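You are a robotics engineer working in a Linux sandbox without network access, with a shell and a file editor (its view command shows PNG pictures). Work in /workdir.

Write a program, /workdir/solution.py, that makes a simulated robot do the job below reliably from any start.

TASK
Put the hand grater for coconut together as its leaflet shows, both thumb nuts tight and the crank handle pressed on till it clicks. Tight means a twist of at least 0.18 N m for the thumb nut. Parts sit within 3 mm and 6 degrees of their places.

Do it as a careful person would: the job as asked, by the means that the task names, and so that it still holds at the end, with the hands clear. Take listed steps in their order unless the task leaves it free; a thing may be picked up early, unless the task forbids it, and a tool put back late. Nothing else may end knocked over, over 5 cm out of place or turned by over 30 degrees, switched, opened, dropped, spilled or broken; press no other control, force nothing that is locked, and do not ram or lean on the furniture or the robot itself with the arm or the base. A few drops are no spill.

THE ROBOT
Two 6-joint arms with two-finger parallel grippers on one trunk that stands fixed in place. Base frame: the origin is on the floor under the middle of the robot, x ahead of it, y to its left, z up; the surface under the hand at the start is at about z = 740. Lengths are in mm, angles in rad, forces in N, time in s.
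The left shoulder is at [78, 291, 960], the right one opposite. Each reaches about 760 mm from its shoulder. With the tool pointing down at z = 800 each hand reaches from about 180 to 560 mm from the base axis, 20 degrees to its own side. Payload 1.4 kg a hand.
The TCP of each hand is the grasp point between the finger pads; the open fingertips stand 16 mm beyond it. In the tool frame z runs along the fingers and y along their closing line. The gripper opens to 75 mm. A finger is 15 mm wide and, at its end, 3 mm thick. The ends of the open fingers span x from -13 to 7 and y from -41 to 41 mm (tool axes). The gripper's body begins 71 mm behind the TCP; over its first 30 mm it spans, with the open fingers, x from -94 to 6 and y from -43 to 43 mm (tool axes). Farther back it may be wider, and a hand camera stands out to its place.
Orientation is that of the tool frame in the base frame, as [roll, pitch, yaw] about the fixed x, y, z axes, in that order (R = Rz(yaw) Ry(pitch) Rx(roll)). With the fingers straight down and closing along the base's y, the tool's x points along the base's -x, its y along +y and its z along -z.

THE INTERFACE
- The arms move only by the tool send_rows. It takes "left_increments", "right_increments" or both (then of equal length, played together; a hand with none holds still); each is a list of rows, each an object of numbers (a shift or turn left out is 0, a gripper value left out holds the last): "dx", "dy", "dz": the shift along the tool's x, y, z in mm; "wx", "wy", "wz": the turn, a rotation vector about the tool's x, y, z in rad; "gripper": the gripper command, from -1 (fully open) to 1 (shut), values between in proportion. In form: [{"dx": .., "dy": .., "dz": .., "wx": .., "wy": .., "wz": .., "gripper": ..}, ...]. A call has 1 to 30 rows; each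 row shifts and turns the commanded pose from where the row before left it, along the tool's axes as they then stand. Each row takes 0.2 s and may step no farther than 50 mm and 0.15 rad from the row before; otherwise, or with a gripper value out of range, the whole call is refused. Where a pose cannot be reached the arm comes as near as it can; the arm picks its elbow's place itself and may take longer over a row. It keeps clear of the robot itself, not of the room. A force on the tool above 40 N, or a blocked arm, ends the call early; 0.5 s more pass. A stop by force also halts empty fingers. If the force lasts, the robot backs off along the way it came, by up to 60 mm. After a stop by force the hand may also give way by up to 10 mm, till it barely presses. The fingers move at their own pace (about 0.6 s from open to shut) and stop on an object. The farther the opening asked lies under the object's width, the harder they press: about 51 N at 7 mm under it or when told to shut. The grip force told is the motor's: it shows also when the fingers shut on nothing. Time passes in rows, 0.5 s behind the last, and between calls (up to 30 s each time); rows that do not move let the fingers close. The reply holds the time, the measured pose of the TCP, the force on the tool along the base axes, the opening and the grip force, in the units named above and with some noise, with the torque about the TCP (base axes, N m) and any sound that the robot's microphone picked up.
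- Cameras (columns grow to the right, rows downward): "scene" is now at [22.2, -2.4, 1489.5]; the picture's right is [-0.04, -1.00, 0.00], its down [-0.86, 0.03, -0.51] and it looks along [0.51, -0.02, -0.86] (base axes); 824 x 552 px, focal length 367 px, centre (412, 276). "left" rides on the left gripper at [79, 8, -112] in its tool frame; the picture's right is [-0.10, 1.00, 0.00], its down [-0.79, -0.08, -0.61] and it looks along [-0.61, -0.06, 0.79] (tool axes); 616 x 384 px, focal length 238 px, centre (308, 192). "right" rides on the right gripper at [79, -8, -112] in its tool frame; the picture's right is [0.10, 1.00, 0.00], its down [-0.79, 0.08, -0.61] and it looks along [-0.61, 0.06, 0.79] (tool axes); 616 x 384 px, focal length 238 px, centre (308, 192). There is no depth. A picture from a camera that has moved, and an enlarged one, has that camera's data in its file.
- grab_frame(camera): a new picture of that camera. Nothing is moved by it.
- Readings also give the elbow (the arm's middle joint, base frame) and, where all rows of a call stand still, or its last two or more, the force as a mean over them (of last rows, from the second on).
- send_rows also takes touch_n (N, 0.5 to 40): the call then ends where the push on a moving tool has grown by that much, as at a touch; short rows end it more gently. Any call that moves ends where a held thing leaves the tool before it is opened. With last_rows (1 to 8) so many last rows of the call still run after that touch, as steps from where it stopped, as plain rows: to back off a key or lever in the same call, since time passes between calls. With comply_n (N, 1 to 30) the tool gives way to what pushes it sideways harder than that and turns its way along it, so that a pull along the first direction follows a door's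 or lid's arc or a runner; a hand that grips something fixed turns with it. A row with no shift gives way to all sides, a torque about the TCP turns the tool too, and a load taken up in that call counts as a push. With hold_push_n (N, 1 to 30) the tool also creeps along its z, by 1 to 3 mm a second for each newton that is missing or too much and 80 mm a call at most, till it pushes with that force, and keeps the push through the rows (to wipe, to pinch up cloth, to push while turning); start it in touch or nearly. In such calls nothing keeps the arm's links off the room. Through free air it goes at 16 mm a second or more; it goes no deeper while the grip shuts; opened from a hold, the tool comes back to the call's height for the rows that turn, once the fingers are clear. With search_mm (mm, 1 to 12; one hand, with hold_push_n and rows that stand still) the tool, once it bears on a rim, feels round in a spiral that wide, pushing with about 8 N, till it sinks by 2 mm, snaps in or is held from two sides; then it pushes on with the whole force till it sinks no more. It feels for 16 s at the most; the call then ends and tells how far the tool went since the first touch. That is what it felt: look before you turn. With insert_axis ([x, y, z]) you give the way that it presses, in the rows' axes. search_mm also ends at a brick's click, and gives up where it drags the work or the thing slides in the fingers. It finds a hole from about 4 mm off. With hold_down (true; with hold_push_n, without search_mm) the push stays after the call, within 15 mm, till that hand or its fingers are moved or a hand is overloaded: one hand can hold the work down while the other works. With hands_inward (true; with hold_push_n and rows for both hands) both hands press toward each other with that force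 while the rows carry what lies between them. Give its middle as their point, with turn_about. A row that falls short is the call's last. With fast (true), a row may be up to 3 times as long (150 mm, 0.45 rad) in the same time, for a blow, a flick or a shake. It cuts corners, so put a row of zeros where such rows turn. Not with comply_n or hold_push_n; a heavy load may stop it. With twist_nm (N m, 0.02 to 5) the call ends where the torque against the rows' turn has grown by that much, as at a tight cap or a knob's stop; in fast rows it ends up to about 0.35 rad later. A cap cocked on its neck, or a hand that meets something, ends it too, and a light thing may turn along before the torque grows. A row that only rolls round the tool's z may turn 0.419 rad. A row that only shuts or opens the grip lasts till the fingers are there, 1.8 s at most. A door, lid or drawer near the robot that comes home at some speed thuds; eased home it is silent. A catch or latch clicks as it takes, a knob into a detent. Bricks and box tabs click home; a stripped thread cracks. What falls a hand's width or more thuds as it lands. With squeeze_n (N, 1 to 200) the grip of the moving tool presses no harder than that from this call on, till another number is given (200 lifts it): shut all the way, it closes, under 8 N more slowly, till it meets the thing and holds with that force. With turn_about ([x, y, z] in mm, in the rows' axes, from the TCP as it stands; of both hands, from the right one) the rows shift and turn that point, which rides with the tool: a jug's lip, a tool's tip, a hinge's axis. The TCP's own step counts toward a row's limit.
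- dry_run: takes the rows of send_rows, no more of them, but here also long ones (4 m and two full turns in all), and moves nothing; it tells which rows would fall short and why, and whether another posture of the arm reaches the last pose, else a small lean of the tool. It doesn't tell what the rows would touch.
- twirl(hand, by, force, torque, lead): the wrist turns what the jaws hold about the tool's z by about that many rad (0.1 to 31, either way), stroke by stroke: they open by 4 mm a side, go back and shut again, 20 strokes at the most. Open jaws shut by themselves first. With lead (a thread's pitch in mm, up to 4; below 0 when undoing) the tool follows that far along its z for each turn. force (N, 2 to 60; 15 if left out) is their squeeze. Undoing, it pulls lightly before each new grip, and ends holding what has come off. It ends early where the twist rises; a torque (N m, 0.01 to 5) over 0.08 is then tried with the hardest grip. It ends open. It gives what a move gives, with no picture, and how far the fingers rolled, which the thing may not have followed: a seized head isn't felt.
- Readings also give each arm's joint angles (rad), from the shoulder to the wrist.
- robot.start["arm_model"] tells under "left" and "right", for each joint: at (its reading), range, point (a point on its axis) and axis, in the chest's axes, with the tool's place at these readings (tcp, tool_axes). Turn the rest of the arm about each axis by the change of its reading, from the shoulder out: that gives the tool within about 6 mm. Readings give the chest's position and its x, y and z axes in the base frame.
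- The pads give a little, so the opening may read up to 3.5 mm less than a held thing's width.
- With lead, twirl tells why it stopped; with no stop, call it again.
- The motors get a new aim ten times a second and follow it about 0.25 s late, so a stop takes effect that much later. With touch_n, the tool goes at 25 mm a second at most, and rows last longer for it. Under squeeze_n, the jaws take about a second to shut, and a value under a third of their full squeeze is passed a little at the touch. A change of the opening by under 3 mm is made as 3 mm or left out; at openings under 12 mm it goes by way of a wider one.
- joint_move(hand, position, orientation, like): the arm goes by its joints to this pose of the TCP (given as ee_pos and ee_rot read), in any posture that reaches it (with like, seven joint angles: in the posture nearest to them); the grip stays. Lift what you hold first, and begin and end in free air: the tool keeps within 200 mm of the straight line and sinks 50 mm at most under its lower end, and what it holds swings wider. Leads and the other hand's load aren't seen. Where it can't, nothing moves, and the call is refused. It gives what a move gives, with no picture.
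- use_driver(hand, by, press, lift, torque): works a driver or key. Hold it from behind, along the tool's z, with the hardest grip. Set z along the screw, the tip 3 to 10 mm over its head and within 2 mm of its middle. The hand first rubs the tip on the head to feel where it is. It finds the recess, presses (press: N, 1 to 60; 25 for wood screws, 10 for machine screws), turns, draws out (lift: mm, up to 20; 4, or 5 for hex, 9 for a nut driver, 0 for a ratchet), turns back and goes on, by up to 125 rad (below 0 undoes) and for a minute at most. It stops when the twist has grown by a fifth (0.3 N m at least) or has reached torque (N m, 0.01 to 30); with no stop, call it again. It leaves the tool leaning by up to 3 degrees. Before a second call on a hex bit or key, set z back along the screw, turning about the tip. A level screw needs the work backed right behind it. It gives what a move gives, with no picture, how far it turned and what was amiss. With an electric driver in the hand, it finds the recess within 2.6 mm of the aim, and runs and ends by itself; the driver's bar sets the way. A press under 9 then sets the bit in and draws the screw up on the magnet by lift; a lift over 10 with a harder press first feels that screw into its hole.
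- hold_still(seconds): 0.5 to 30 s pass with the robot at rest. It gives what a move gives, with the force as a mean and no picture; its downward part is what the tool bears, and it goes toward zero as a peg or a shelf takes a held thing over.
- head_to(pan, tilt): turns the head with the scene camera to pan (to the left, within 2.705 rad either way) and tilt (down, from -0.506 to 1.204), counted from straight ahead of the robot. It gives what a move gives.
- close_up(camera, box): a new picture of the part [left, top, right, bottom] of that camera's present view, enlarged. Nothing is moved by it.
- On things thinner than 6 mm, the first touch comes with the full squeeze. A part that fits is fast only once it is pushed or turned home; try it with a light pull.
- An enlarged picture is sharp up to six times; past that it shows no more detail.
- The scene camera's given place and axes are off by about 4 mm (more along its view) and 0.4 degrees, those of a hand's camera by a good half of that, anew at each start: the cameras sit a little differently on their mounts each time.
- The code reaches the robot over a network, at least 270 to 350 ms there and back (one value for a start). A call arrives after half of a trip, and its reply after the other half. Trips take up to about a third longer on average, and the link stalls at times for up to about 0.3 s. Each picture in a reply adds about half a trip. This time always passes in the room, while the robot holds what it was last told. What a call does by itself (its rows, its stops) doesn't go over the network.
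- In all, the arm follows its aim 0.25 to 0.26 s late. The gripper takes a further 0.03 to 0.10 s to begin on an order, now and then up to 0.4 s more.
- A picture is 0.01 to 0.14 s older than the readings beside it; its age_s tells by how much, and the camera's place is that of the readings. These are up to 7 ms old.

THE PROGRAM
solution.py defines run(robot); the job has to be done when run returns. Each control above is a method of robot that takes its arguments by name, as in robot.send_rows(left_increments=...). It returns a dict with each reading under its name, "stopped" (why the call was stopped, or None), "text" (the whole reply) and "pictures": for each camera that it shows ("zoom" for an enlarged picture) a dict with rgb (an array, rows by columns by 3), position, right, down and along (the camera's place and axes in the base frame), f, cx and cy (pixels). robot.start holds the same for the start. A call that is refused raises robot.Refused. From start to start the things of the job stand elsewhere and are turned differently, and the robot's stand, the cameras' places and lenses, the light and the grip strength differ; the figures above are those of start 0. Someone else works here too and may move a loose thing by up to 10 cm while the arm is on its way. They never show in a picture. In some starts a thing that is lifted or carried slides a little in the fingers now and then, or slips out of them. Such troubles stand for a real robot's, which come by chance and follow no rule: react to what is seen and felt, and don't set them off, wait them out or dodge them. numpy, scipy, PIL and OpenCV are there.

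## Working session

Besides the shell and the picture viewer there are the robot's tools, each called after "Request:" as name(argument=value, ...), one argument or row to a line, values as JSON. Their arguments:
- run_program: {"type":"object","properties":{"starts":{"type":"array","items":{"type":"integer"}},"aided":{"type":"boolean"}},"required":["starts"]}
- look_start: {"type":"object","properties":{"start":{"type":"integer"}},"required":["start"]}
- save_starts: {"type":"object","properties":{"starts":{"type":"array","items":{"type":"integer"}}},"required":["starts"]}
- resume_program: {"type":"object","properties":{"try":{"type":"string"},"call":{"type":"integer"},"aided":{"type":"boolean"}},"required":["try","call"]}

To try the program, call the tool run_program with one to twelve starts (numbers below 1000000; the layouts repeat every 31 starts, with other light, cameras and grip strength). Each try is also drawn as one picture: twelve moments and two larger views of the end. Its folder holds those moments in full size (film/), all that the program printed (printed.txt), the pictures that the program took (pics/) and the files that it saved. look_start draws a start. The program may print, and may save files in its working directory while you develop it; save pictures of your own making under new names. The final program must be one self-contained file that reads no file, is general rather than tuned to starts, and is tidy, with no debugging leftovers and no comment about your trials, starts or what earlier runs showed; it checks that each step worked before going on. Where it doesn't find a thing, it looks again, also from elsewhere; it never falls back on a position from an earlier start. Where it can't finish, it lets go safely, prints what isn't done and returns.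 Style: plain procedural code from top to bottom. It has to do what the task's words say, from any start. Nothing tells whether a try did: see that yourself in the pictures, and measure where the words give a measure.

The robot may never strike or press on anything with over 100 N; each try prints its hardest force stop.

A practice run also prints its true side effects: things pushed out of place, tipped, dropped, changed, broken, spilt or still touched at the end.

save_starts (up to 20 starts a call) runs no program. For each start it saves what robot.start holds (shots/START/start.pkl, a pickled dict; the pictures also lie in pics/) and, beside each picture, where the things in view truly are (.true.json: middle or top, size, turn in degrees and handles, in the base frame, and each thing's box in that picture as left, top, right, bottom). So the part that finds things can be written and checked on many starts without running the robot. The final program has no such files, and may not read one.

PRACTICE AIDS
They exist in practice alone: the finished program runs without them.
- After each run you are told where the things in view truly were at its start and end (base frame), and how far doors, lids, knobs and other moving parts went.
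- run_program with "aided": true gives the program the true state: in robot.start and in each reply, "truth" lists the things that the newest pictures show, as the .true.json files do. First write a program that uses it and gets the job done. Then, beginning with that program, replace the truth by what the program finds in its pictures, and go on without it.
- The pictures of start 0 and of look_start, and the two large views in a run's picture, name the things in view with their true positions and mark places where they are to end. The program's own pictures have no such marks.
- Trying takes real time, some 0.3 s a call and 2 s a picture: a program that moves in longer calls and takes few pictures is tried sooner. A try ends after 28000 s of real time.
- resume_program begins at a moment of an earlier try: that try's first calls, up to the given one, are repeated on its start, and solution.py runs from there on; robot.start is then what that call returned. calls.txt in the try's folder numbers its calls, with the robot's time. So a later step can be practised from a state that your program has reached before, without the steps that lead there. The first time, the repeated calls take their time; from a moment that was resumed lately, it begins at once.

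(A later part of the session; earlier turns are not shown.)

```bash
mkdir -p /workdir/dev; cd /workdir; cat > dev/basic.py <<'E'
import numpy as np, pickle, time
from scipy.spatial.transform import Rotation as Ro
def rv(w): return Ro.from_rotvec(w).as_matrix()
def vr(R): return Ro.from_matrix(R).as_rotvec()
def T_(R=np.eye(3),p=(0,0,0)):
    T=np.eye(4);T[:3,:3]=R;T[:3,3]=p;return T
def pose(r,h): return T_(Ro.from_euler('xyz',r[h+'_ee_rot']).as_matrix(),r[h+'_ee_pos'])
def down(p,yaw=0,tilt=0,side=0):
    return T_(rv([0,0,np.radians(yaw)])@np.diag([-1.,1,-1])@rv([0,-np.radians(tilt),0])@rv([np.radians(side),0,0]),p)
class Bot:
    def __init__(s,robot):
        s.r=robot; s.last=robot.start; s.log=[]; s.n=0
    def call(s,name,tag='',**k):
        r=getattr(s.r,name)(**k); s.n+=1
        if 'left_ee_pos' in r: s.last=r
        s.log.append(dict(n=s.n,name=name,tag=tag,args=k,reply={a:b for a,b in r.items() if a!='pictures'},state={a:b for a,b in s.last.items() if a!='pictures'},pics=r.get('pictures')))
        return r
    def rows(s,h,T,step=40,turn=.14):
        A=pose(s.last,h); w=vr(A[:3,:3].T@T[:3,:3]); d=T[:3,3]-A[:3,3]
        n=int(max(1,np.ceil(np.linalg.norm(d)/step),np.ceil(np.linalg.norm(w)/turn)))
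        out=[]
        for i in range(n):
            R=A[:3,:3]@rv(w*i/n); e=R.T@d/n
            out.append(dict(dx=e[0],dy=e[1],dz=e[2],wx=w[0]/n,wy=w[1]/n,wz=w[2]/n))
        return out
    def go(s,h,T,step=40,turn=.14,**k):
        rows=s.rows(h,T,step,turn)
        for i in range(0,len(rows),30):
            r=s.call('send_rows',**{h+'_increments':rows[i:i+30]},**k)
            if r['stopped']: break
        return r
    def save(s): pickle.dump(s.log,open('log.pkl','wb'))
E
cat > solution.py <<'E'
import sys; sys.path.insert(0,'/workdir/dev')
from basic import *
def run(robot):
    b=Bot(robot); out=open('out.txt','w')
    def visit(h,p,yaw=0,tilt=0,side=0,zooms=()):
        T=down(p,yaw,tilt,side)
        r=b.go(h,T)
        A=pose(r,h)
        print(h,p,yaw,tilt,side,r['stopped'],(A[:3,3]-p).round(1),np.degrees(vr(A[:3,:3]@T[:3,:3].T)).round(1),r[h+'_joint angles'],file=out,flush=True)
        c=b.call('grab_frame',camera=h)['pictures'][h]
        for P,w in zooms:
            d=np.array(P)-c['position']; u=c['cx']+c['f']*(d@c['right'])/(d@c['along']); v=c['cy']+c['f']*(d@c['down'])/(d@c['along'])
            s=c['f']*w/(d@c['along'])
            u=np.clip(u,s*.8,616-s*.8); v=np.clip(v,s/2,384-s/2)
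            b.call('close_up',camera=h,box=[int(u-s*.8),int(v-s/2),int(u+s*.8),int(v+s/2)])
    L='left';R='right'
    visit(L,[380,230,900],0,0,zooms=[([368,225,758],170)])
    visit(L,[330,140,830],0,0,zooms=[([325,140,762],90)])
    visit(L,[330,140,830],-50,20,zooms=[([325,140,762],90)])
    visit(L,[290,215,830],0,20,zooms=[([275,215,762],90)])
    visit(L,[500,172,860],0,20,zooms=[([523,172,765],170)])
    visit(L,[400,60,940],0,10)
    visit(L,[400,20,860],0,10,zooms=[([394,20,763],140)])
    visit(L,[400,20,950],0,20)
    visit(L,[480,20,950],0,25,zooms=[([475,38,870],60),([530,38,850],90)])
    visit(L,[520,38,940],0,25,zooms=[([530,38,850],90)])
    visit(L,[480,100,940],-60,20,zooms=[([530,38,850],120)])
    visit(L,[480,100,940],-90,0,20,zooms=[([530,38,850],120)])
    visit(L,[420,100,940],-30,10)
    visit(L,[420,100,940],30,10)
    visit(L,[350,50,1000],0,0)
    visit(L,[350,50,1000],0,25)
    visit(L,[350,250,1000],-40,0)
    visit(L,[450,300,950],-80,0)
    visit(L,[300,350,950],-50,10)
    visit(R,[380,-194,900],0,0)
    visit(R,[380,-194,820],0,0,zooms=[([378,-194,753],110)])
    visit(R,[380,-194,820],-60,20,zooms=[([378,-194,753],110)])
    visit(R,[490,-184,810],0,20,zooms=[([497,-184,754],70)])
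    visit(R,[490,-184,810],0,40,zooms=[([497,-184,754],70)])
    visit(R,[400,-150,900],0,10)
    visit(R,[330,-29,900],0,10,zooms=[([318,-29,781],140)])
    visit(R,[300,-29,880],40,30,zooms=[([318,-29,781],140)])
    visit(R,[400,-60,950],0,20)
    visit(R,[480,-82,950],0,25)
    visit(R,[520,-82,940],0,25,zooms=[([530,-82,850],90)])
    visit(R,[480,-150,940],60,20)
    visit(R,[420,-150,940],30,10)
    visit(R,[350,-50,1000],0,0)
    visit(R,[350,-250,1000],40,0)
    for g in (-1,0,0.5,1):
        r=b.call('send_rows',right_increments=[{'gripper':g}]); print(g,r['right_gripper_width'],r['right_grasp_force'],file=out)
        b.call('grab_frame',camera=R)
    b.call('close_up',camera=R,box=[228,130,388,230])
    b.call('close_up',camera='scene',box=[480,150,760,340])
    b.save()
E
```

```text
(no output)
```

Request:
run_program(
  starts=[0],
  aided=true,
)

```text
start 0: the program ran to its end; ended at 94 s after 96 calls; force stops 0; side effects: none; picture: runs/004_start0/film.png
truly, at the start (base frame, mm): grater frame middle [530.0, -22.0, 812.0], turned 92.0 degrees; catch pan middle [368.0, 225.0, 758.0], turned -90.0 degrees; bearing block middle [275.0, 215.0, 762.0], turned -5.0 degrees; bearing block middle [325.0, 140.0, 762.0], turned 84.0 degrees; pinned roller middle [394.0, 20.0, 763.0], turned -180.0 degrees; feed hopper middle [523.0, 172.0, 765.0], turned -88.0 degrees; wooden pusher middle [318.0, -29.0, 781.0], turned 83.0 degrees; crank handle middle [378.0, -194.0, 753.0], turned 6.0 degrees; thumb nut middle [497.0, -184.0, 754.0], turned -178.0 degrees; thumb nut middle [604.0, -231.0, 754.0], turned -161.0 degrees; flour box middle [363.0, -460.0, 760.0], turned 0.0 degrees; coconut milk brick middle [343.0, -370.0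, 758.0], turned 2.0 degrees; brown carton left bottom flap middle [343.0, -615.0, 749.0], turned to 0.0 degrees (shut 90.0, open 0.0); pandan paste box middle [438.0, -365.0, 757.0], turned -87.0 degrees; brown carton front bottom flap middle [339.0, -650.0, 742.0], turned to 0.0 degrees (shut 90.0, open 0.0); brown carton left wall middle [433.0, -615.0, 749.0], turned to 2.0 degrees (shut 90.0, open 0.0)
truly, at the end (base frame, mm): grater frame middle [530.0, -22.0, 812.0], turned 92.0 degrees; catch pan middle [368.0, 225.0, 758.0], turned -90.0 degrees; bearing block middle [275.0, 215.0, 762.0], turned -5.0 degrees; bearing block middle [325.0, 140.0, 762.0], turned 84.0 degrees; pinned roller middle [394.0, 20.0, 763.0], turned -180.0 degrees; feed hopper middle [523.0, 172.0, 765.0], turned -88.0 degrees; wooden pusher middle [318.0, -29.0, 781.0], turned 83.0 degrees; crank handle middle [378.0, -194.0, 753.0], turned 6.0 degrees; thumb nut middle [497.0, -184.0, 754.0], turned -178.0 degrees; thumb nut middle [604.0, -231.0, 754.0], turned -161.0 degrees; coconut milk brick middle [343.0, -370.0, 758.0], turned 2.0 degrees; pandan paste box middle [438.0, -365.0, 757.0], turned -87.0 degrees; shipping label middle [553.0, -360.0, 815.0], turned -90.0 degrees; flour box middle [363.0, -460.0, 760.0], turned 0.0 degrees; label feeder middle [579.0, -360.0, 777.0], turned -90.0 degrees; brown carton left bottom flap middle [343.0, -615.0, 749.0], turned to 0.0 degrees (shut 90.0, open 0.0)
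truly, parts that move: brown carton left bottom flap turns from 90 (shut) to 0 (open) degrees: 0 at the start, 0 to 0 on the way, 0 at the end; brown carton front bottom flap turns from 90 (shut) to 0 (open) degrees: 0 at the start, 0 to 0 on the way, 0 at the end; brown carton left wall turns from 90 (shut) to 0 (open) degrees: 2 at the start, 2 to 2 on the way, 2 at the end
```

```bash
cd /workdir; cat runs/004_start0/out.txt | cut -c1-170; cat > dev/sheet.py <<'E'
import numpy as np, cv2
def sheet(ims,path,cols=3,labels=None,scale=1):
    h=max(i.shape[0] for i in ims); w=max(i.shape[1] for i in ims); rows=(len(ims)+cols-1)//cols
    W=np.zeros((rows*h,cols*w,3),np.uint8)
    for k,i in enumerate(ims):
        i=np.ascontiguousarray(i).copy()
        if labels: cv2.putText(i,str(labels[k]),(4,16),0,.55,(255,255,0),2)
        W[k//cols*h:k//cols*h+i.shape[0],k%cols*w:k%cols*w+i.shape[1]]=i
    if scale!=1: W=cv2.resize(W,None,fx=scale,fy=scale,interpolation=cv2.INTER_AREA)
    cv2.imwrite(path,W[:,:,::-1])
E
python3 - <<'E'
import sys; sys.path.insert(0,'dev')
from sheet import *
import pickle
L=pickle.load(open('runs/004_start0/log.pkl','rb'))
Z=[(e['n'],e['pics']['zoom']['rgb']) for e in L if e['name']=='close_up' and e['args']['camera']!='scene']
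sheet([z[1] for z in Z[:9]],'tmp/a.png',3,[z[0] for z in Z[:9]])
sheet([z[1] for z in Z[9:]],'tmp/b.png',3,[z[0] for z in Z[9:]])
E
```

```text
left [380, 230, 900] 0 0 0 None [-2.2  0.   0. ] [-0.   0.1 -0. ] [0.192, 0.407, 0.0, 1.653, 1.082, 1.571, 0.192]
left [330, 140, 830] 0 0 0 None [ 3.2 -0.6  1.8] [-0.4 -0.3 -0.1] [0.468, 0.45, 0.0, 1.881, 0.803, 1.567, 0.466]
left [330, 140, 830] -50 20 0 None [ 0.1  1.1 -3.7] [0.7 0.3 0.4] [0.52, 0.208, 0.0, 2.239, 0.374, 1.464, -0.328]
left [290, 215, 830] 0 20 0 None [ 1.1 -1.4  1.9] [-0.4 -0.1 -0.9] [0.377, -0.058, 0.0, 2.508, 0.36, 1.686, 0.344]
left [500, 172, 860] 0 20 0 None [-4.7  2.2  3.8] [ 0.  -0.2  0.5] [0.291, 0.611, 0.0, 1.489, 0.705, 1.674, 0.283]
left [400, 60, 940] 0 10 0 None [ 2.2  2.7 -2.1] [ 0.1 -0.2 -0.1] [0.588, 0.581, 0.0, 1.222, 1.19, 1.67, 0.581]
left [400, 20, 860] 0 10 0 None [ 1.9 -0.3  1.5] [-0.4  0.1 -0.1] [0.663, 0.726, 0.0, 1.288, 0.984, 1.672, 0.656]
left [400, 20, 950] 0 20 0 None [-1.3 -1.8 -6.4] [0.7 0.9 0.2] [0.716, 0.567, 0.0, 1.227, 1.1, 1.796, 0.689]
left [480, 20, 950] 0 25 0 None [-1.6 -2.3  4.6] [-0.7 -0.7 -0.1] [0.628, 0.754, 0.0, 0.897, 1.112, 1.819, 0.581]
left [520, 38, 940] 0 25 0 None [-0.7 -1.8 -3.2] [ 0.2  0.2 -0.1] [0.552, 0.929, 0.0, 0.656, 1.183, 1.794, 0.506]
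left [480, 100, 940] -60 20 0 None [2.7 2.  1.2] [ 0.1 -0.2  0.3] [0.421, 0.653, 0.0, 1.103, 1.094, 1.374, -0.595]
left [480, 100, 940] -90 0 20 None [27.  -8.2  7.5] [-13.4 -22.5  22. ] [0.426, 0.932, 0.0, 0.581, 1.421, 1.354, -0.787]
left [420, 100, 940] -30 10 0 None [-21.4  10.7   8.2] [ 2.4  6.1 -0.1] [0.504, 0.581, 0.0, 1.189, 1.309, 1.552, -0.019]
left [420, 100, 940] 30 10 0 None [-4.3  0.4 -4. ] [ 0.6  0.4 -0.3] [0.483, 0.555, 0.0, 1.269, 1.234, 1.723, 0.995]
left [350, 50, 1000] 0 0 0 None [11.8  0.8 -6.8] [-1.3 -3.   3.5] [0.625, 0.583, 0.0, 1.007, 1.496, 1.583, 0.686]
left [350, 50, 1000] 0 25 0 None [-5.7  4.6 -0.8] [ 1.1  2.6 -0.6] [0.761, 0.265, 0.0, 1.442, 1.152, 1.847, 0.707]
left [350, 250, 1000] -40 0 0 None [-1.6 -0.3  0.5] [-0.1 -1.1  0. ] [0.241, 0.215, 0.0, 1.504, 1.405, 1.574, -0.457]
left [450, 300, 950] -80 0 0 None [-2.1 -1.1  1.8] [0.2 0.2 0.2] [0.113, 0.503, 0.0, 1.307, 1.337, 1.574, -1.279]
left [300, 350, 950] -50 10 0 None [ 3.9  2.1 -2.6] [ 0.2  0.5 -0.7] [-0.157, -0.07, 0.0, 2.004, 1.127, 1.426, -1.033]
right [380, -194, 900] 0 0 0 None [-4.2 -1.  -0.7] [0.2 0.1 0.1] [0.281, 0.431, 0.0, 1.623, 1.089, 1.566, 0.281]
right [380, -194, 820] 0 0 0 None [4.  1.6 1.1] [ 0.2 -0.4 -0.2] [0.284, 0.562, 0.0, 1.752, 0.82, 1.569, 0.286]
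right [380, -194, 820] -60 20 0 None [ 0.6 -1.4 -1.3] [0.  0.4 0.2] [0.36, 0.394, 0.0, 2.004, 0.689, 1.913, 1.393]
right [490, -184, 810] 0 20 0 None [-1.1  0.2  1.4] [-0.7 -0.3 -0.5] [0.279, 0.654, 0.0, 1.637, 0.511, 1.681, 0.267]
right [490, -184, 810] 0 40 0 None [ 0.8 -0.6 -2.3] [0.7 0.8 0.1] [0.305, 0.496, 0.0, 2.054, -0.072, 1.752, 0.246]
right [400, -150, 900] 0 10 0 None [-1.2 -0.5  1.9] [-0.6 -1.   0.2] [0.408, 0.401, 0.0, 1.637, 0.93, 1.655, 0.396]
right [330, -29, 900] 0 10 0 None [1.1 0.4 0.8] [0.5 0.2 0.1] [0.756, 0.457, 0.0, 1.559, 0.995, 1.681, 0.749]
right [300, -29, 880] 40 30 0 None [ 0.1  0.  -2. ] [-0.6  0.5 -0.6] [0.867, 0.145, 0.0, 2.126, 0.368, 1.66, 0.159]
right [400, -60, 950] 0 20 0 None [-2.6  0.9  2.5] [ 0.7 -0.5  0.9] [0.641, 0.412, 0.0, 1.429, 0.998, 1.768, 0.597]
right [480, -82, 950] 0 25 0 None [-0.8 -0.9 -1.5] [-0.1  0.2 -0.4] [0.51, 0.588, 0.0, 1.194, 0.979, 1.782, 0.476]
right [520, -82, 940] 0 25 0 None [0.1 1.  1.9] [-0.1 -0.3 -0.1] [0.473, 0.763, 0.0, 0.934, 1.047, 1.768, 0.435]
right [480, -150, 940] 60 20 0 None [ 4.4  0.  -1.3] [-0.2 -0.3  0.1] [0.318, 0.585, 0.0, 1.222, 1.066, 1.344, -0.702]
right [420, -150, 940] 30 10 0 None [ 0.9 -1.1  0.3] [0.4 0.5 0.3] [0.393, 0.475, 0.0, 1.375, 1.122, 1.538, -0.133]
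right [350, -50, 1000] 0 0 0 None [ 2.5 -8.3 -6. ] [ 0.2 -1.   2.5] [0.63, 0.583, 0.0, 1.011, 1.532, 1.578, 0.585]
right [350, -250, 1000] 40 0 0 None [-0.6 -0.6  0.4] [-0.5  0.1 -0.4] [0.239, 0.237, 0.0, 1.48, 1.428, 1.58, -0.452]
-1 74.9 0.1
0 38.1 0.2
0.5 18.9 0.1
1 0.0 39.3
```

View /workdir/tmp/a.png

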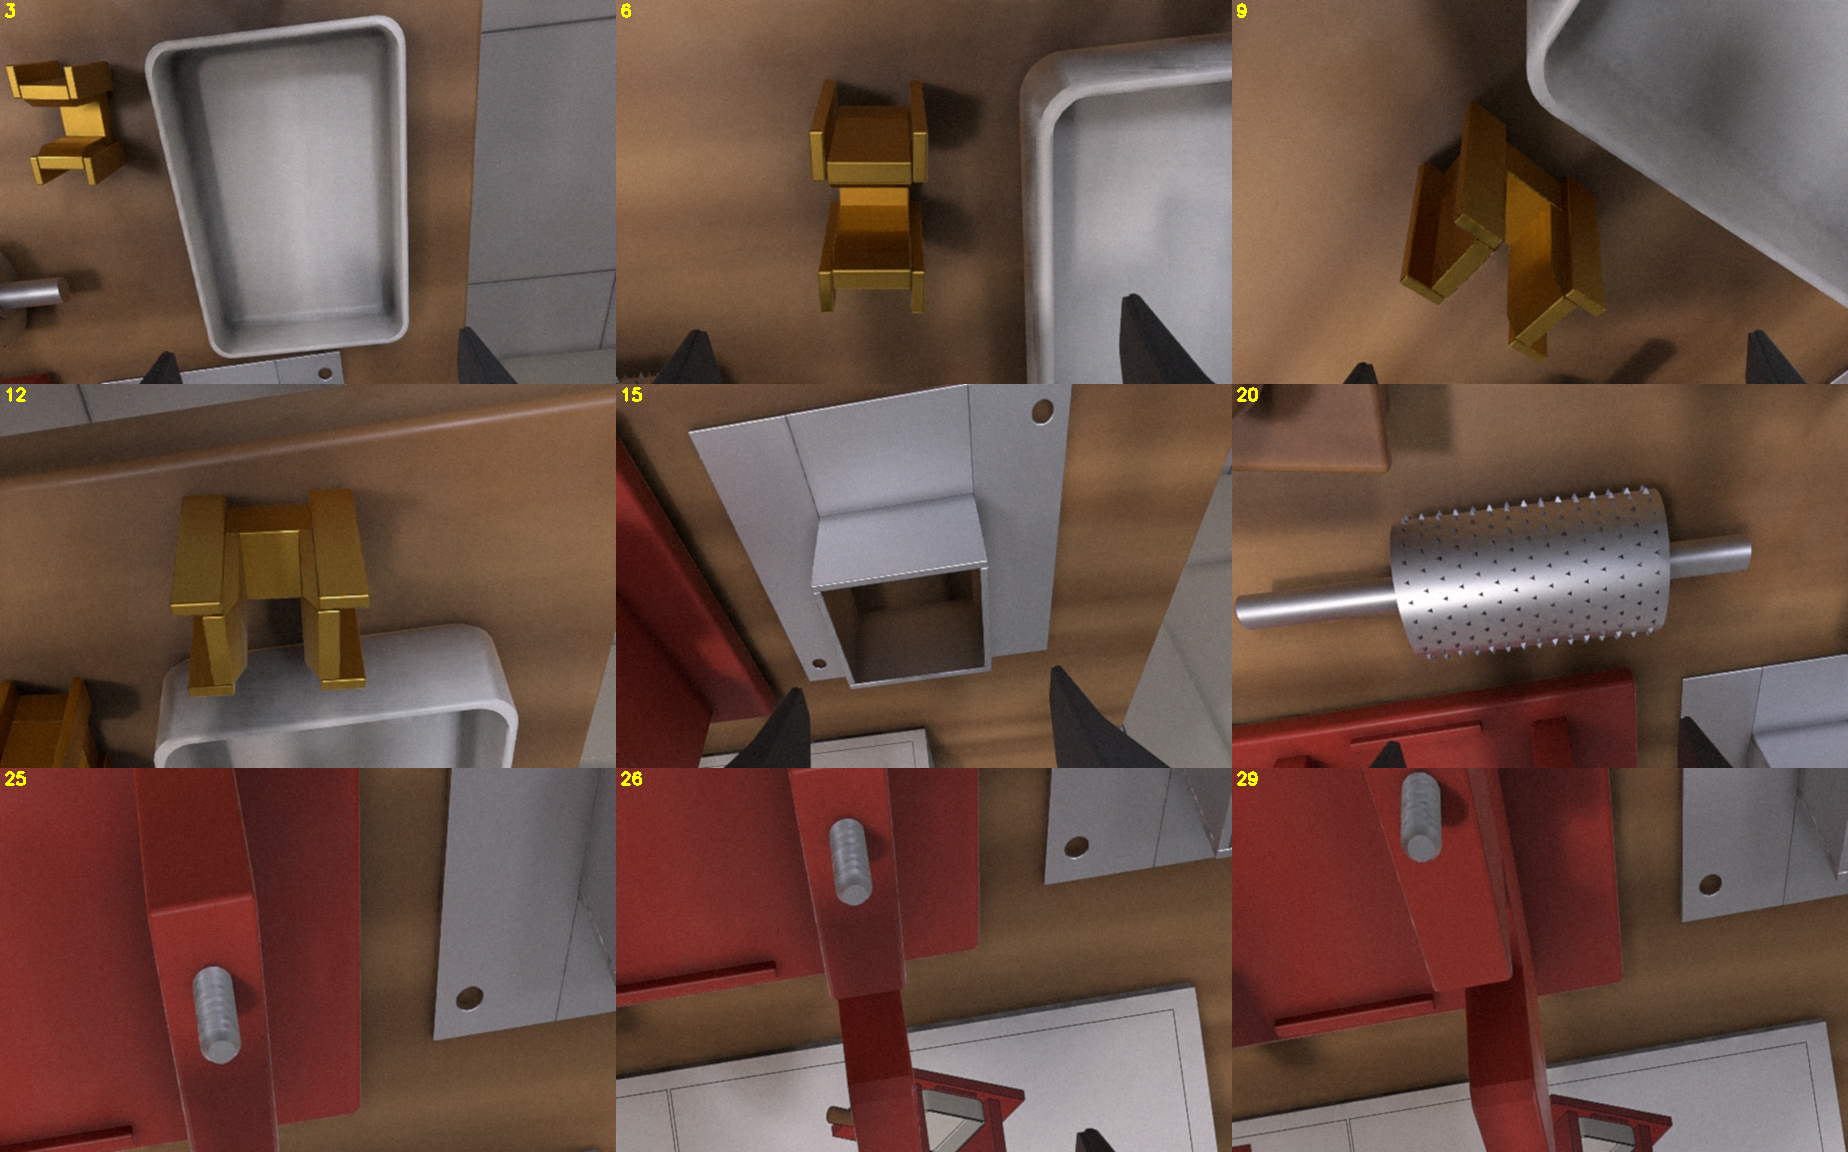

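View /workdir/tmp/b.png

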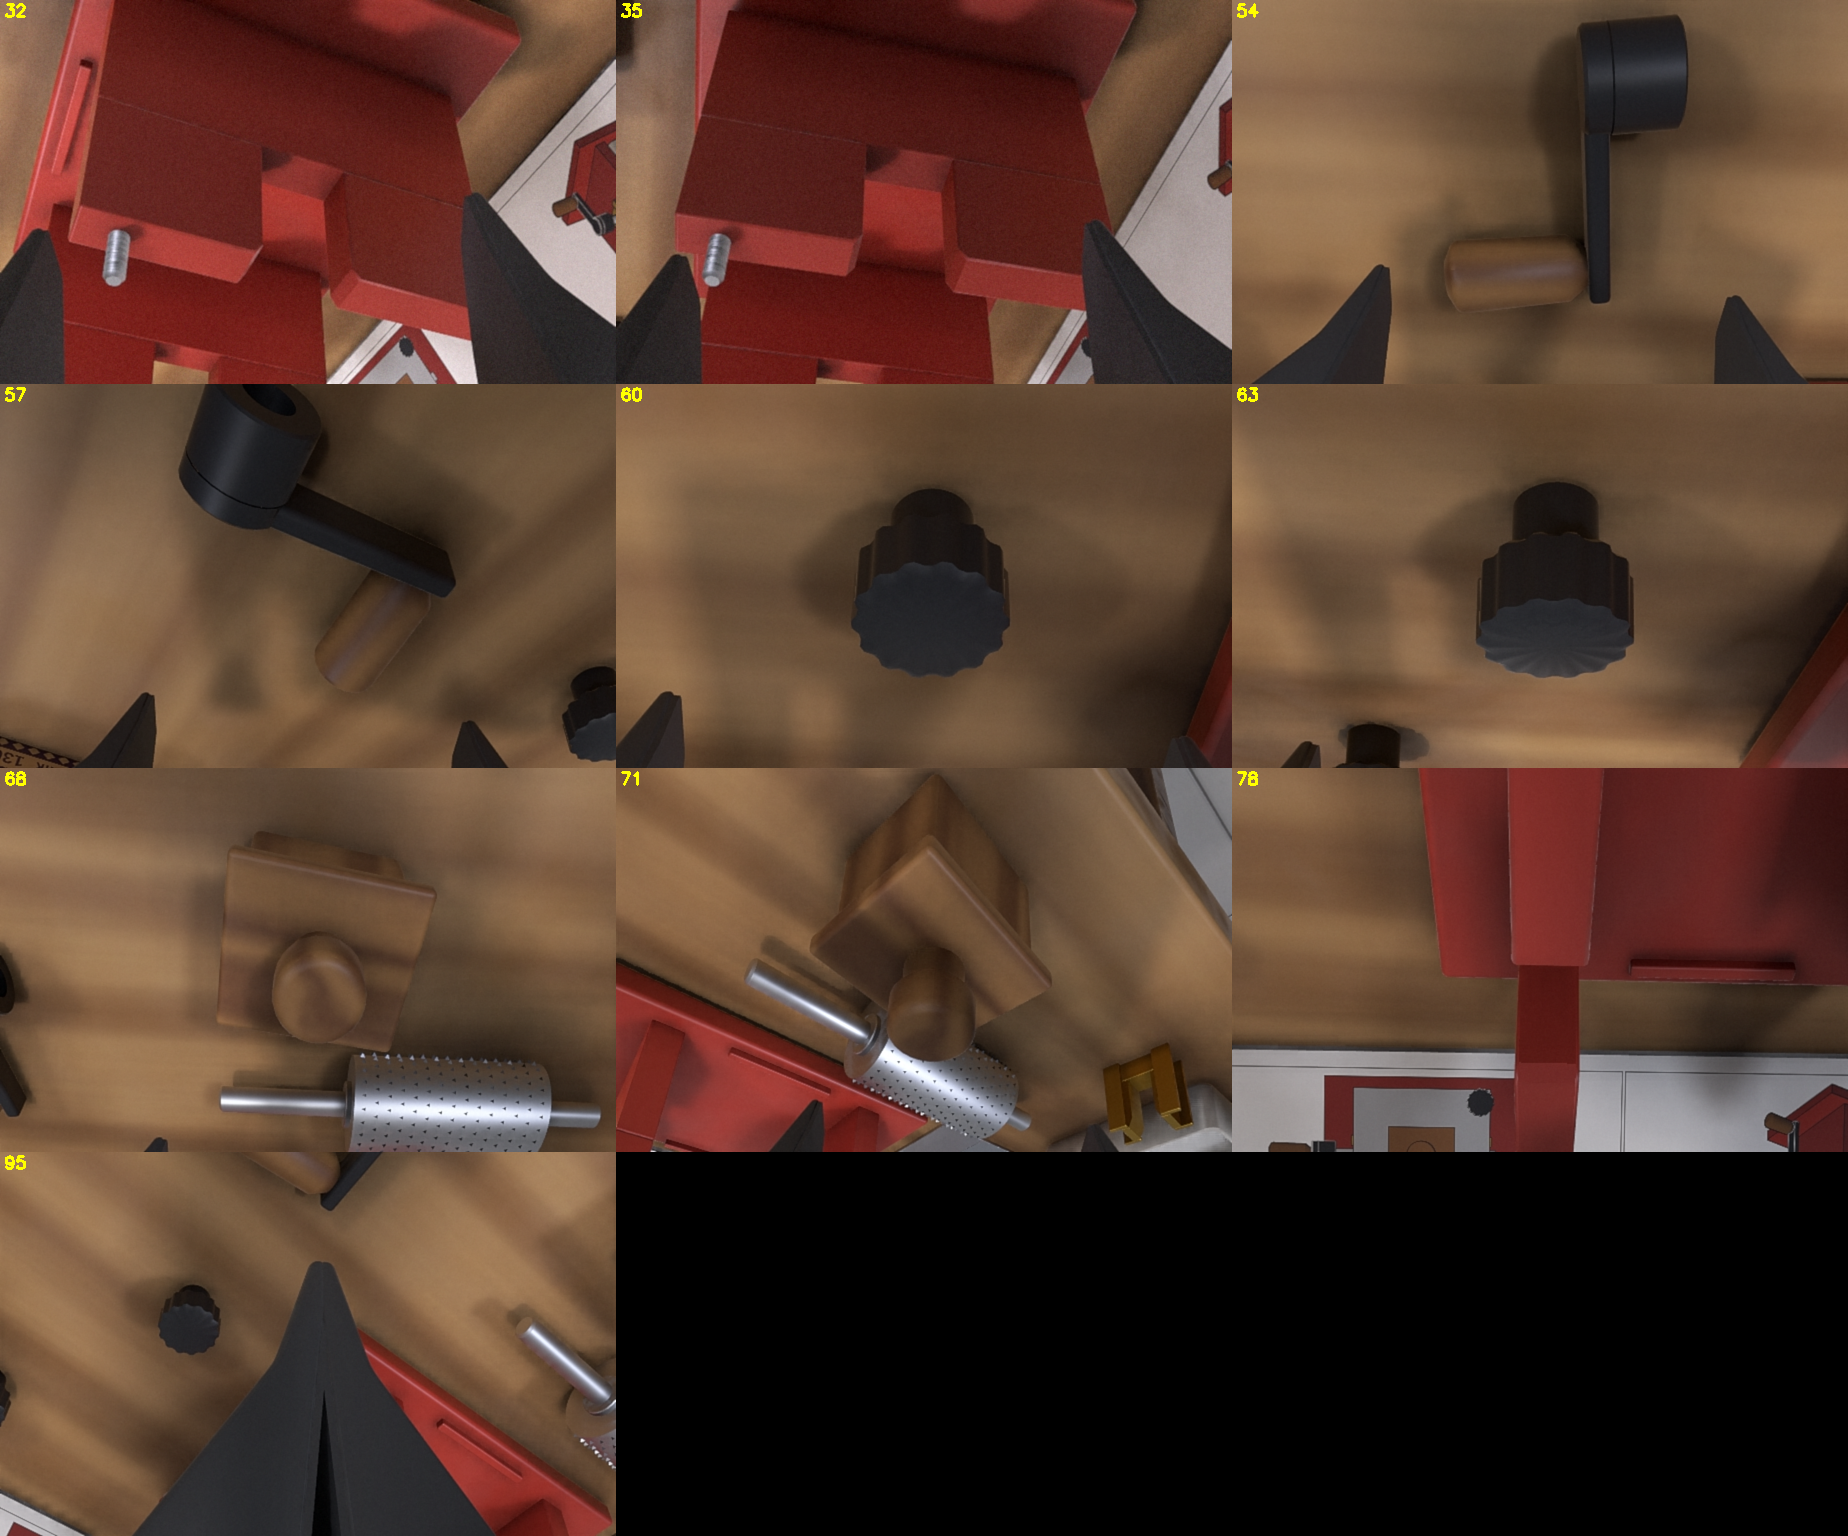

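```bash
cd /workdir
cat > dev/geo0.py <<'E'
import numpy as np, cv2
from scipy.spatial.transform import Rotation
def rot(w): return Rotation.from_rotvec(w).as_matrix()
def rotvec(R): return Rotation.from_matrix(R).as_rotvec()
def unit(v): return v/np.maximum(np.linalg.norm(v,axis=-1,keepdims=True),1e-12)
def pose(p=(0,0,0),R=np.eye(3)):
    T=np.eye(4);T[:3,:3]=R;T[:3,3]=p;return T
def inv(T): return pose(-T[:3,:3].T@T[:3,3],T[:3,:3].T)
def apply(T,P): return np.asarray(P)@T[:3,:3].T+T[:3,3]
def twist(x): return pose(x[:3],rot(x[3:]))
def flat(x,y,z,yaw): return pose((x,y,z),rot([0,0,yaw]))

def loft(rings,bevel=0.,paint='grey',crease=.6):
    rings=np.asarray(rings,float); mid=rings.reshape(-1,3).mean(0); nxt=np.roll(rings,-1,1)
    side=unit(np.cross(nxt[1:]-rings[:-1],rings[1:]-nxt[:-1]))
    side*=np.sign(np.sum(side*(rings[:-1]+nxt[1:]-2*mid),-1))[...,None]
    caps=[]
    for ring in (rings[0],rings[-1]):
        n=unit(np.cross(ring,np.roll(ring,-1,0)).sum(0)); caps.append(n*np.sign(n@(ring.mean(0)-mid)))
    K=rings.shape[1]
    faces=np.concatenate([np.tile(caps[0],(1,K,1)),side,np.tile(caps[1],(1,K,1))])
    a=np.concatenate([rings.reshape(-1,3),rings[:-1].reshape(-1,3)]); b=np.concatenate([nxt.reshape(-1,3),rings[1:].reshape(-1,3)])
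    n1=np.concatenate([faces[:-1].reshape(-1,3),np.roll(side,1,1).reshape(-1,3)]); n2=np.concatenate([faces[1:].reshape(-1,3),side.reshape(-1,3)])
    N=np.concatenate([side.reshape(-1,3),caps]); corners=rings.reshape(-1,3)
    return dict(a=a,b=b,n1=n1,n2=n2,sharp=np.sum(n1*n2,1)<np.cos(crease),normals=N,offsets=(corners@N.T).max(0),corners=corners,bevel=bevel,paint=paint)
def prism(outline,lo,hi,axis=2,**k):
    o=np.asarray(outline,float)
    return loft([np.insert(o,axis,h,axis=1) for h in (lo,hi)],**k)
def box(x0,x1,y0,y1,z0,z1,**k): return prism([(x0,y0),(x1,y0),(x1,y1),(x0,y1)],z0,z1,**k)
def lathe(profile,at=(0,0),axis=2,sides=32,**k):
    t=np.arange(sides)*2*np.pi/sides; c=np.c_[np.cos(t),np.sin(t)]
    return loft([np.insert(c*r+at,axis,h,axis=1) for h,r in profile],**k)
def inside(solids,P):
    out=np.zeros(len(P),bool)
    for s in solids: out|=(P@s['normals'].T<s['offsets']).all(1)
    return out
def model(solids,lines=(),step=2.,like=None):
    cols={k:[] for k in ('p','t','n1','n2','sharp','bevel','len','paint')}; counts=[]
    for i,s in enumerate(list(solids)+list(lines)):
        L=np.linalg.norm(s['b']-s['a'],axis=1); n=np.maximum(1,np.round(L/step)).astype(int) if like is None else like['counts'][i]
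        counts.append(n)
        e=np.repeat(np.arange(len(n)),n); f=(np.concatenate([np.arange(k) for k in n])+.5)/n[e]
        for k,v in dict(p=s['a'][e]+f[:,None]*(s['b']-s['a'])[e],t=unit(s['b']-s['a'])[e],n1=s['n1'][e],n2=s['n2'][e],sharp=s['sharp'][e],bevel=np.full(len(e),float(s['bevel'])),len=(L/n)[e],paint=np.full(len(e),s['paint'],dtype='U8')).items(): cols[k].append(v)
    m={k:np.concatenate(v) for k,v in cols.items()}
    if like is None:
        out=unit(m['n1']+m['n2']); across=unit(m['n1']-m['n2'])
        o=inside(solids,m['p']+.2*out); l=inside(solids,m['p']+.2*across); r=inside(solids,m['p']-.2*across)
        keep=(~o&~l&~r)|(o&(l!=r)&m['sharp']); concave=o
    else: keep,concave=like['keep'],like['concave']
    m['bevel']=np.where(concave,0,m['bevel']); m['hollow']=concave
    m={k:v[keep] for k,v in m.items()}
    m.update(solids=list(solids),counts=counts,keep=keep,concave=concave,corners=np.concatenate([s['corners'] for s in solids]))
    return m
def blocked(solids,P,eye,margin):
    """Which of the segments from P to eye pass through a solid grown by margin."""
    hit=np.zeros(len(P),bool)
    for s in solids:
        a=P@s['normals'].T-s['offsets']-margin; b=s['normals']@eye-s['offsets']-margin
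        t=a/np.where(np.abs(a-b)<1e-9,1e-9,a-b)
        enter=np.where(a>0,np.where(b<=0,t,9),0).max(1); leave=np.where((a<=0)&(b>0),t,1).min(1)
        hit|=enter<leave
    return hit
def outline(m,eye):
    """indices, bevel shifts, outward dirs of edge samples that show from eye (model axes)"""
    v=unit(eye-m['p']); f1=np.sum(v*m['n1'],1); f2=np.sum(v*m['n2'],1)
    rim=(f1>0)!=(f2>0)
    i=np.flatnonzero((rim|(m['sharp']&(f1>0)))&(np.abs(np.sum(v*m['t'],1))<.97))
    i=i[~blocked(m['solids'],m['p'][i],eye,-.15)]
    mid=unit(m['n1'][i]+m['n2'][i]); out=unit(np.cross(m['t'][i],v[i])); out*=np.where(np.sum(out*mid,1)<0,-1,1)[:,None]
    r=m['bevel'][i,None]; c=np.maximum(np.sum(mid*m['n1'][i],1),.3)[:,None]
    rim=rim[i]&~m['hollow'][i]
    return i,-mid*r/c+r*np.where(rim[:,None],out,mid),out,rim
def cam_pose(pic):
    R=np.c_[pic['right'],pic['down'],pic['along']]; u,_,v=np.linalg.svd(R); return pose(pic['position'],u@v)
def project(pic,Pc): return Pc[...,:2]/np.maximum(Pc[...,2:],1)*pic['f']+(pic['cx']-.5,pic['cy']-.5)
def prepare(pic):
    if 'img' not in pic:
        g=np.log(cv2.GaussianBlur(pic['rgb'].astype(np.float32),(0,0),.7)+18)
        y=g.mean(2); pic['img']=np.dstack([y,1.6*(g[...,0]-g[...,1]),1.2*(g[...,2]-g[...,1])])
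    return pic['img']
def edge_profiles(pic,u,n,L,half=2):
    img=prepare(pic); s=np.arange(-L-2,L+3,dtype=np.float32); t=np.c_[-n[:,1],n[:,0]]
    prof=0
    for k in range(-half,half+1):
        q=(u[:,None]+s[None,:,None]*n[:,None]+k*t[:,None]).astype(np.float32)
        prof=prof+cv2.remap(img,q[...,0],q[...,1],cv2.INTER_LINEAR,borderMode=cv2.BORDER_REPLICATE)
    prof/=2*half+1
    return np.linalg.norm(prof[:,2:]-prof[:,:-2],axis=2)
def peaks(g,L,keep=4):
    a,b,c=g[:,:-2],g[:,1:-1],g[:,2:]
    val=np.where((b>a)&(b>=c),b,0); k=np.argsort(-val,1)[:,:keep]; r=np.arange(len(g))[:,None]
    a,b,c=a[r,k],b[r,k],c[r,k]
    return k-L+np.clip(.5*(a-c)/np.minimum(a-2*b+c,-1e-6),-.5,.5),val[r,k]
def samples(pic,m,T,others=(),gap=3):
    """T: model in camera axes"""
    eye=inv(T)[:3,3]; i,shift,out,rim=outline(m,eye)
    Pc=apply(T,m['p'][i]+shift); u=project(pic,Pc); H,W=pic['rgb'].shape[:2]
    ok=(Pc[:,2]>20)&(u[:,0]>3)&(u[:,0]<W-4)&(u[:,1]>3)&(u[:,1]<H-4)
    for solids,To,margin in others:
        k=np.flatnonzero(ok); ok[k]=~blocked(solids,apply(inv(To),Pc[k]),inv(To)[:3,3],margin)
    i,shift,out,rim,Pc,u=[x[ok] for x in (i,shift,out,rim,Pc,u)]
    d=project(pic,Pc+.1*m['t'][i]@T[:3,:3].T)-u; size=np.linalg.norm(d,axis=1)*10*m['len'][i]
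    n=unit(np.c_[d[:,1],-d[:,0]]); n*=np.where(np.sum(n*(project(pic,Pc+.1*out@T[:3,:3].T)-u),1)<0,-1,1)[:,None]
    k=np.flatnonzero(np.diff(np.floor(np.cumsum(size)/gap),prepend=0)>0)
    return dict(i=i[k],shift=shift[k],P=m['p'][i[k]]+shift[k],u=u[k],n=n[k],rim=rim[k])
def draw(pic,items,scale=1,others=()):
    im=cv2.resize(pic['rgb'],None,fx=scale,fy=scale,interpolation=cv2.INTER_CUBIC)
    for m,T in items:
        s=samples(pic,m,T,list(others)+[(m2['solids'],T2,-.1) for m2,T2 in items if m2 is not m],gap=3/scale)
        for x,y in (s['u']+.5)*scale-.5: im[int(round(y)),int(round(x))]=(0,255,255)
    return im
E
cat > dev/par0.py <<'E'
from geo0 import *
def frame(bt=14.,wi=52.,wo=68.,wl=66.,top=130.,sl=12.,sz=86.,ch=3.,sx=60.,sy=55.,sr=3.,rl=30.,r0=67.,r1=71.,rh=3.,bb=1.5,wb=.7):
    S=[box(-100,100,-80,80,0,bt,bevel=bb,paint='red')]
    for s in (1,-1):
        S.append(box(s*wi,s*wo,-wl,wl,bt,sz,bevel=wb,paint='red'))
        for t in (1,-1): S.append(prism([(t*sl,sz),(t*wl,sz),(t*wl,top),(t*(sl+ch),top),(t*sl,top-ch)],s*wi,s*wo,axis=0,bevel=wb,paint='red'))
        S.append(lathe([(top,sr),(143,sr),(144,sr-1)],at=(s*sx,s*sy),sides=16))
        S.append(box(-rl,rl,s*r0,s*r1,bt,bt+rh,bevel=.5,paint='red'))
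    return S,[]
def block(fi=8.7,g=6.5,w=11.3,b=20.,fg=7.,bv=.3):
    S=[box(-fi,fi,-g,g,0,b,bevel=bv,paint='brass')]
    for t in (1,-1):
        S.append(box(-fi,fi,t*g,t*w,0,44,bevel=bv,paint='brass'))
        for s in (1,-1): S.append(box(s*fi,s*11.5,t*fg,t*20,0,44,bevel=bv,paint='brass'))
    return S,[]
def rrect(x,y,r,n=6):
    t=np.linspace(0,np.pi/2,n)
    return np.concatenate([np.c_[np.cos(t+k*np.pi/2),np.sin(t+k*np.pi/2)]*r+(sx*(x-r),sy*(y-r)) for k,(sx,sy) in enumerate([(1,1),(-1,1),(-1,-1),(1,-1)])])
def pan(x=48.,y=65.,r=10.,w=3.,h=36.,xb=48.,yb=65.,bv=.7):
    o=rrect(x,y,r); i=rrect(x-w,y-w,r-w); ob=rrect(xb,yb,r); ib=rrect(xb-w,yb-w,r-w); K=len(o)
    S=[prism(ib,0,3)]
    for k in range(K):
        j=(k+1)%K
        S.append(loft([np.c_[[ob[k],ob[j],ib[j],ib[k]],[0]*4],np.c_[[o[k],o[j],i[j],i[k]],[h]*4]],bevel=bv))
    return S,[]
def hopper(x=70.,y=68.,t=2.,cx=32.,cy=27.,w=2.,hx=60.,hy=55.,hr=4.):
    S=[box(-x,x,-y,y,0,t,bevel=.2)]; Ls=[]
    for s in (1,-1):
        S.append(box(s*(cx-w),s*cx,-cy+w,cy-w,t,50,bevel=.3)); S.append(box(-cx,cx,s*(cy-w),s*cy,t,50,bevel=.3))
        h=lathe([(t,hr),(t+1,hr)],at=(s*hx,s*hy),sides=16); h={k:(v[:16] if k in ('a','b','n1','n2','sharp') else v) for k,v in h.items()}
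        h['n1']=-h['n1']; h['n2']=-h['n2']; Ls.append(h)
    return S,Ls
def roller(dr=22.,dl=38.,sr=6.,a=-76.,cr=10.,cl=42.):
    return [lathe([(-dl,dr),(dl,dr)],axis=0,sides=48,bevel=.5),lathe([(a,sr),(-cl,sr)],axis=0,sides=24,bevel=.5),lathe([(cl,sr),(a+182,sr)],axis=0,sides=24,bevel=.5),lathe([(-cl,cr),(-dl,cr)],axis=0,sides=24),lathe([(dl,cr),(cl,cr)],axis=0,sides=24)],[]
def nut(r0=7.,h=12.,r1=13.6,top=28.):
    return [lathe([(0,r0),(h,r0)],paint='black',bevel=.5),lathe([(h,r1),(top,r1)],paint='black',bevel=.5)],[]
def pusher(x=28.,y=23.,h=48.,cx=34.,cy=29.,ch=54.,nr=8.,k0=62.,kr=13.,kb=5.,bv=1.5):
    t=np.linspace(0,np.pi/2,4)
    prof=[(k0+kb-kb*np.cos(a),kr-kb+kb*np.sin(a)) for a in t]+[(82-kb+kb*np.sin(a),kr-kb+kb*np.cos(a)) for a in t]
    return [box(-x,x,-y,y,0,h,bevel=bv,paint='wood'),box(-cx,cx,-cy,cy,h,ch,bevel=bv,paint='wood'),lathe([(ch,nr),(k0,nr)],paint='wood',sides=16),lathe(prof,paint='wood',sides=24)],[]
def crank(hr=13.5,hl=26.,a0=20.,a1=26.,aw=7.,al=65.,gz=58.,gr=9.5,g0=27.,g1=69.,gb=3.):
    # axis x from the bore's mouth outwards, arm along -z
    return [lathe([(0,hr),(hl,hr)],axis=0,paint='black',bevel=.7),box(a0,a1-.01,-aw,aw,-al,-hr+2.5,bevel=.7,paint='black'),
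            lathe([(g0,gr-gb),(g0+gb*1.3,gr),(g1-gb*1.3,gr),(g1,gr-gb)],at=(0,-gz),axis=0,sides=24,paint='wood',crease=1.2)],[]
E
cat > dev/fit0.py <<'E'
from par0 import *
import pickle,inspect,json
from PIL import Image
from sheet import sheet
def fingers(w):
    S=[]
    for s in (1,-1):
        S.append(loft([[(x,s*(w/2+y),z) for x,y in r] for z,r in [(17,[(8,0),(8,4),(-13,4),(-13,0)]),(-71,[(8,0),(8,24),(-94,24),(-94,0)])]]))
    S.append(box(-94,8,-50,50,-110,-66))
    return S
CAM={h:inv(cam_pose(dict(position=[79,8*s,-112],right=[-.1*s,1,0],down=[-.79,-.08*s,-.61],along=[-.61,-.06*s,.79]))) for h,s in (('left',1),('right',-1))}
def solve(views,objs,pars,sched,free_dims=(),verbose=False):
    """views: dict(pics,C,C0,sig,occ); objs: dict(fn,T,T0,sig,par)"""
    for L,sg in sched:
        for o in objs:
            S,Ls=o['fn'](**o['par']); o['m']=model(S,Ls,step=1.)
            o['dP']={}
            for k in (o['par'] if o['name'] in free_dims else ()):
                S,Ls=o['fn'](**{**o['par'],k:o['par'][k]+.01}); m2=model(S,Ls,like=o['m'])
                o['dP'][k]=m2
        names=sorted({(o['name'],k) for o in objs for k in o['dP']}); nv=6*len(views); no=6*len(objs); N=nv+no+len(names)
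        blocks=[]
        for vi,v in enumerate(views):
            for pic in v['pics']:
                z=max(1,pic['f']/v['f0'])**.7
                for oi,o in enumerate(objs):
                    if 'only' in v and o['name'] not in v['only']: continue
                    T=inv(v['C'])@o['T']
                    s=samples(pic,o['m'],T,v['occ']+[(p['m']['solids'],inv(v['C'])@p['T'],.5) for p in objs if p is not o],gap=4)
                    if len(s['i'])<10: continue
                    Lp=int(L*z)+1
                    off,val=peaks(edge_profiles(pic,s['u'],s['n'],Lp),Lp)
                    Pc=apply(T,s['P']); g=np.c_[s['n'],-np.sum(s['n']*Pc[:,:2],1)/Pc[:,2]]*(pic['f']/Pc[:,2:])
                    go=g@T[:3,:3]
                    J=[-g,-np.cross(Pc,g),go,np.cross(s['P'],go)]; idx=list(range(6*vi,6*vi+6))+list(range(nv+6*oi,nv+6*oi+6))
                    for k,m2 in o['dP'].items():
                        b=o['m']['bevel'][s['i']]
                        dp=(m2['p'][s['i']]-o['m']['p'][s['i']]+s['shift']*((m2['bevel'][s['i']]-b)/np.maximum(b,1e-6))[:,None])/.01
                        J.append(np.sum(go*dp,1)[:,None]); idx.append(nv+no+names.index((o['name'],k)))
                    blocks.append((np.hstack(J),np.array(idx),off,val,z,vi))
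        x=np.zeros(N); pw=np.zeros(N); p0=np.zeros(N)
        for k,(A,B,sig) in enumerate([(v['C'],v['C0'],v['sig']) for v in views]+[(o['T'],o['T0'],o['sig']) for o in objs]):
            D=inv(A)@B; p0[6*k:6*k+6]=np.r_[D[:3,3],rotvec(D[:3,:3])]; pw[6*k:6*k+6]=1/np.array(sig,float)**2
        pw[nv+no:]=1/.3**2
        for it in range(8):
            sgi=sg*(2-it/7)
            H=np.diag(pw); b=pw*(p0-x); q=np.zeros((len(views),2))
            for J,idx,off,val,z,vi in blocks:
                r=off-(J@x[idx])[:,None]; w=(val**2/(val**2+.06**2))*np.exp(-.5*(r/(sgi*z))**2); w=w/(w.sum(1,keepdims=True)+.15)
                W=w.sum(1); rr=(w*r).sum(1); k=.3/(sgi*z)**2
                H[np.ix_(idx,idx)]+=k*(J*W[:,None]).T@J; b[idx]+=k*J.T@rr; q[vi]+=W.sum(),len(W)
            x+=np.linalg.solve(H,b)
        for k,v in enumerate(views): v['C']=v['C']@twist(x[6*k:6*k+6]); v['q']=q[k,0]/max(q[k,1],1); v['n']=q[k,1]
        for k,o in enumerate(objs): o['T']=o['T']@twist(x[nv+6*k:nv+6*k+6])
        for k,(n,p) in enumerate(names): pars[n][p]+=x[nv+no+k]
def defaults(fn): return {k:v.default for k,v in inspect.signature(fn).parameters.items()}
def load_views(run):
    L=pickle.load(open(run+'/log.pkl','rb')); views=[]
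    for e in L:
        if e['name'] not in('grab_frame','close_up') or e['args']['camera']=='scene': continue
        h=e['args']['camera']; pic=e['pics'].get(h) or e['pics']['zoom']
        if e['name']=='grab_frame':
            C=cam_pose(pic); views.append(dict(pics=[pic],C=C,C0=C.copy(),sig=[20]*3+[.1]*3,f0=pic['f'],occ=[(fingers(e['state'][h+'_gripper_width']),CAM[h],3)],h=h,state=e['state'],n_=e['n']))
        else: views[-1]['pics'].append(pic)
    return views
def scene_view(run,ids):
    pics=[]
    for i in ids:
        p=json.load(open(f'{run}/pics/{i}.json')); p['rgb']=np.array(Image.open(f'{run}/pics/{i}.png').convert('RGB')); pics.append(p)
    C=cam_pose(pics[0]); return dict(pics=pics,C=C,C0=C.copy(),sig=[4,4,6]+[.006]*3,f0=367.,occ=[],h='scene',n_=0)
def start0(pars):
    d=np.radians; S=[.4,.4,.01,1e-4,1e-4,.008]
    Tc=flat(378,-194,753.5,d(6-90))@pose(R=rot([d(88),0,0]))@pose((-34.5,0,27))
    O=[('frame',frame,flat(530,-22,740,d(92-180)),S),('pan',pan,flat(368,225,740,d(90)),S),('block',block,flat(275,215,740,d(-5)),S),('block',block,flat(325,140,740,d(84)),S),
       ('roller',roller,flat(394,35,763.3,d(-90)),[3,1,1,1e-3,.01,.01]),('hopper',hopper,flat(523,172,740,d(-88)),S),('pusher',pusher,flat(318,-29,740,d(83)),S),('nut',nut,flat(497,-184,740,0),S),('nut',nut,flat(604,-231,740,0),S),('crank',crank,Tc,[3,3,3,.03,.03,.03])]
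    for n,f,_,_ in O: pars.setdefault(n,defaults(f))
    return [dict(name=n,fn=f,T=T,T0=T.copy(),sig=s,par=pars[n]) for n,f,T,s in O]
E
cat > tmp/t1.py <<'E'
import sys; sys.path.insert(0,'/workdir/dev')
from fit0 import *
import time
pars={}; objs=start0(pars)
v=scene_view('runs/001_start0',['008_zoom','009_zoom','010_zoom','011_zoom'])
t=time.time()
solve([v],objs,pars,[(6,2),(4,1.2)]); print(time.time()-t,v['q'])
ims=[draw(p,[(o['m'],inv(v['C'])@o['T']) for o in objs]) for p in v['pics']]
sheet(ims,'tmp/a.png',2)
E
python3 tmp/t1.py
```

```text
0.8981382846832275 0.873952904771301
```

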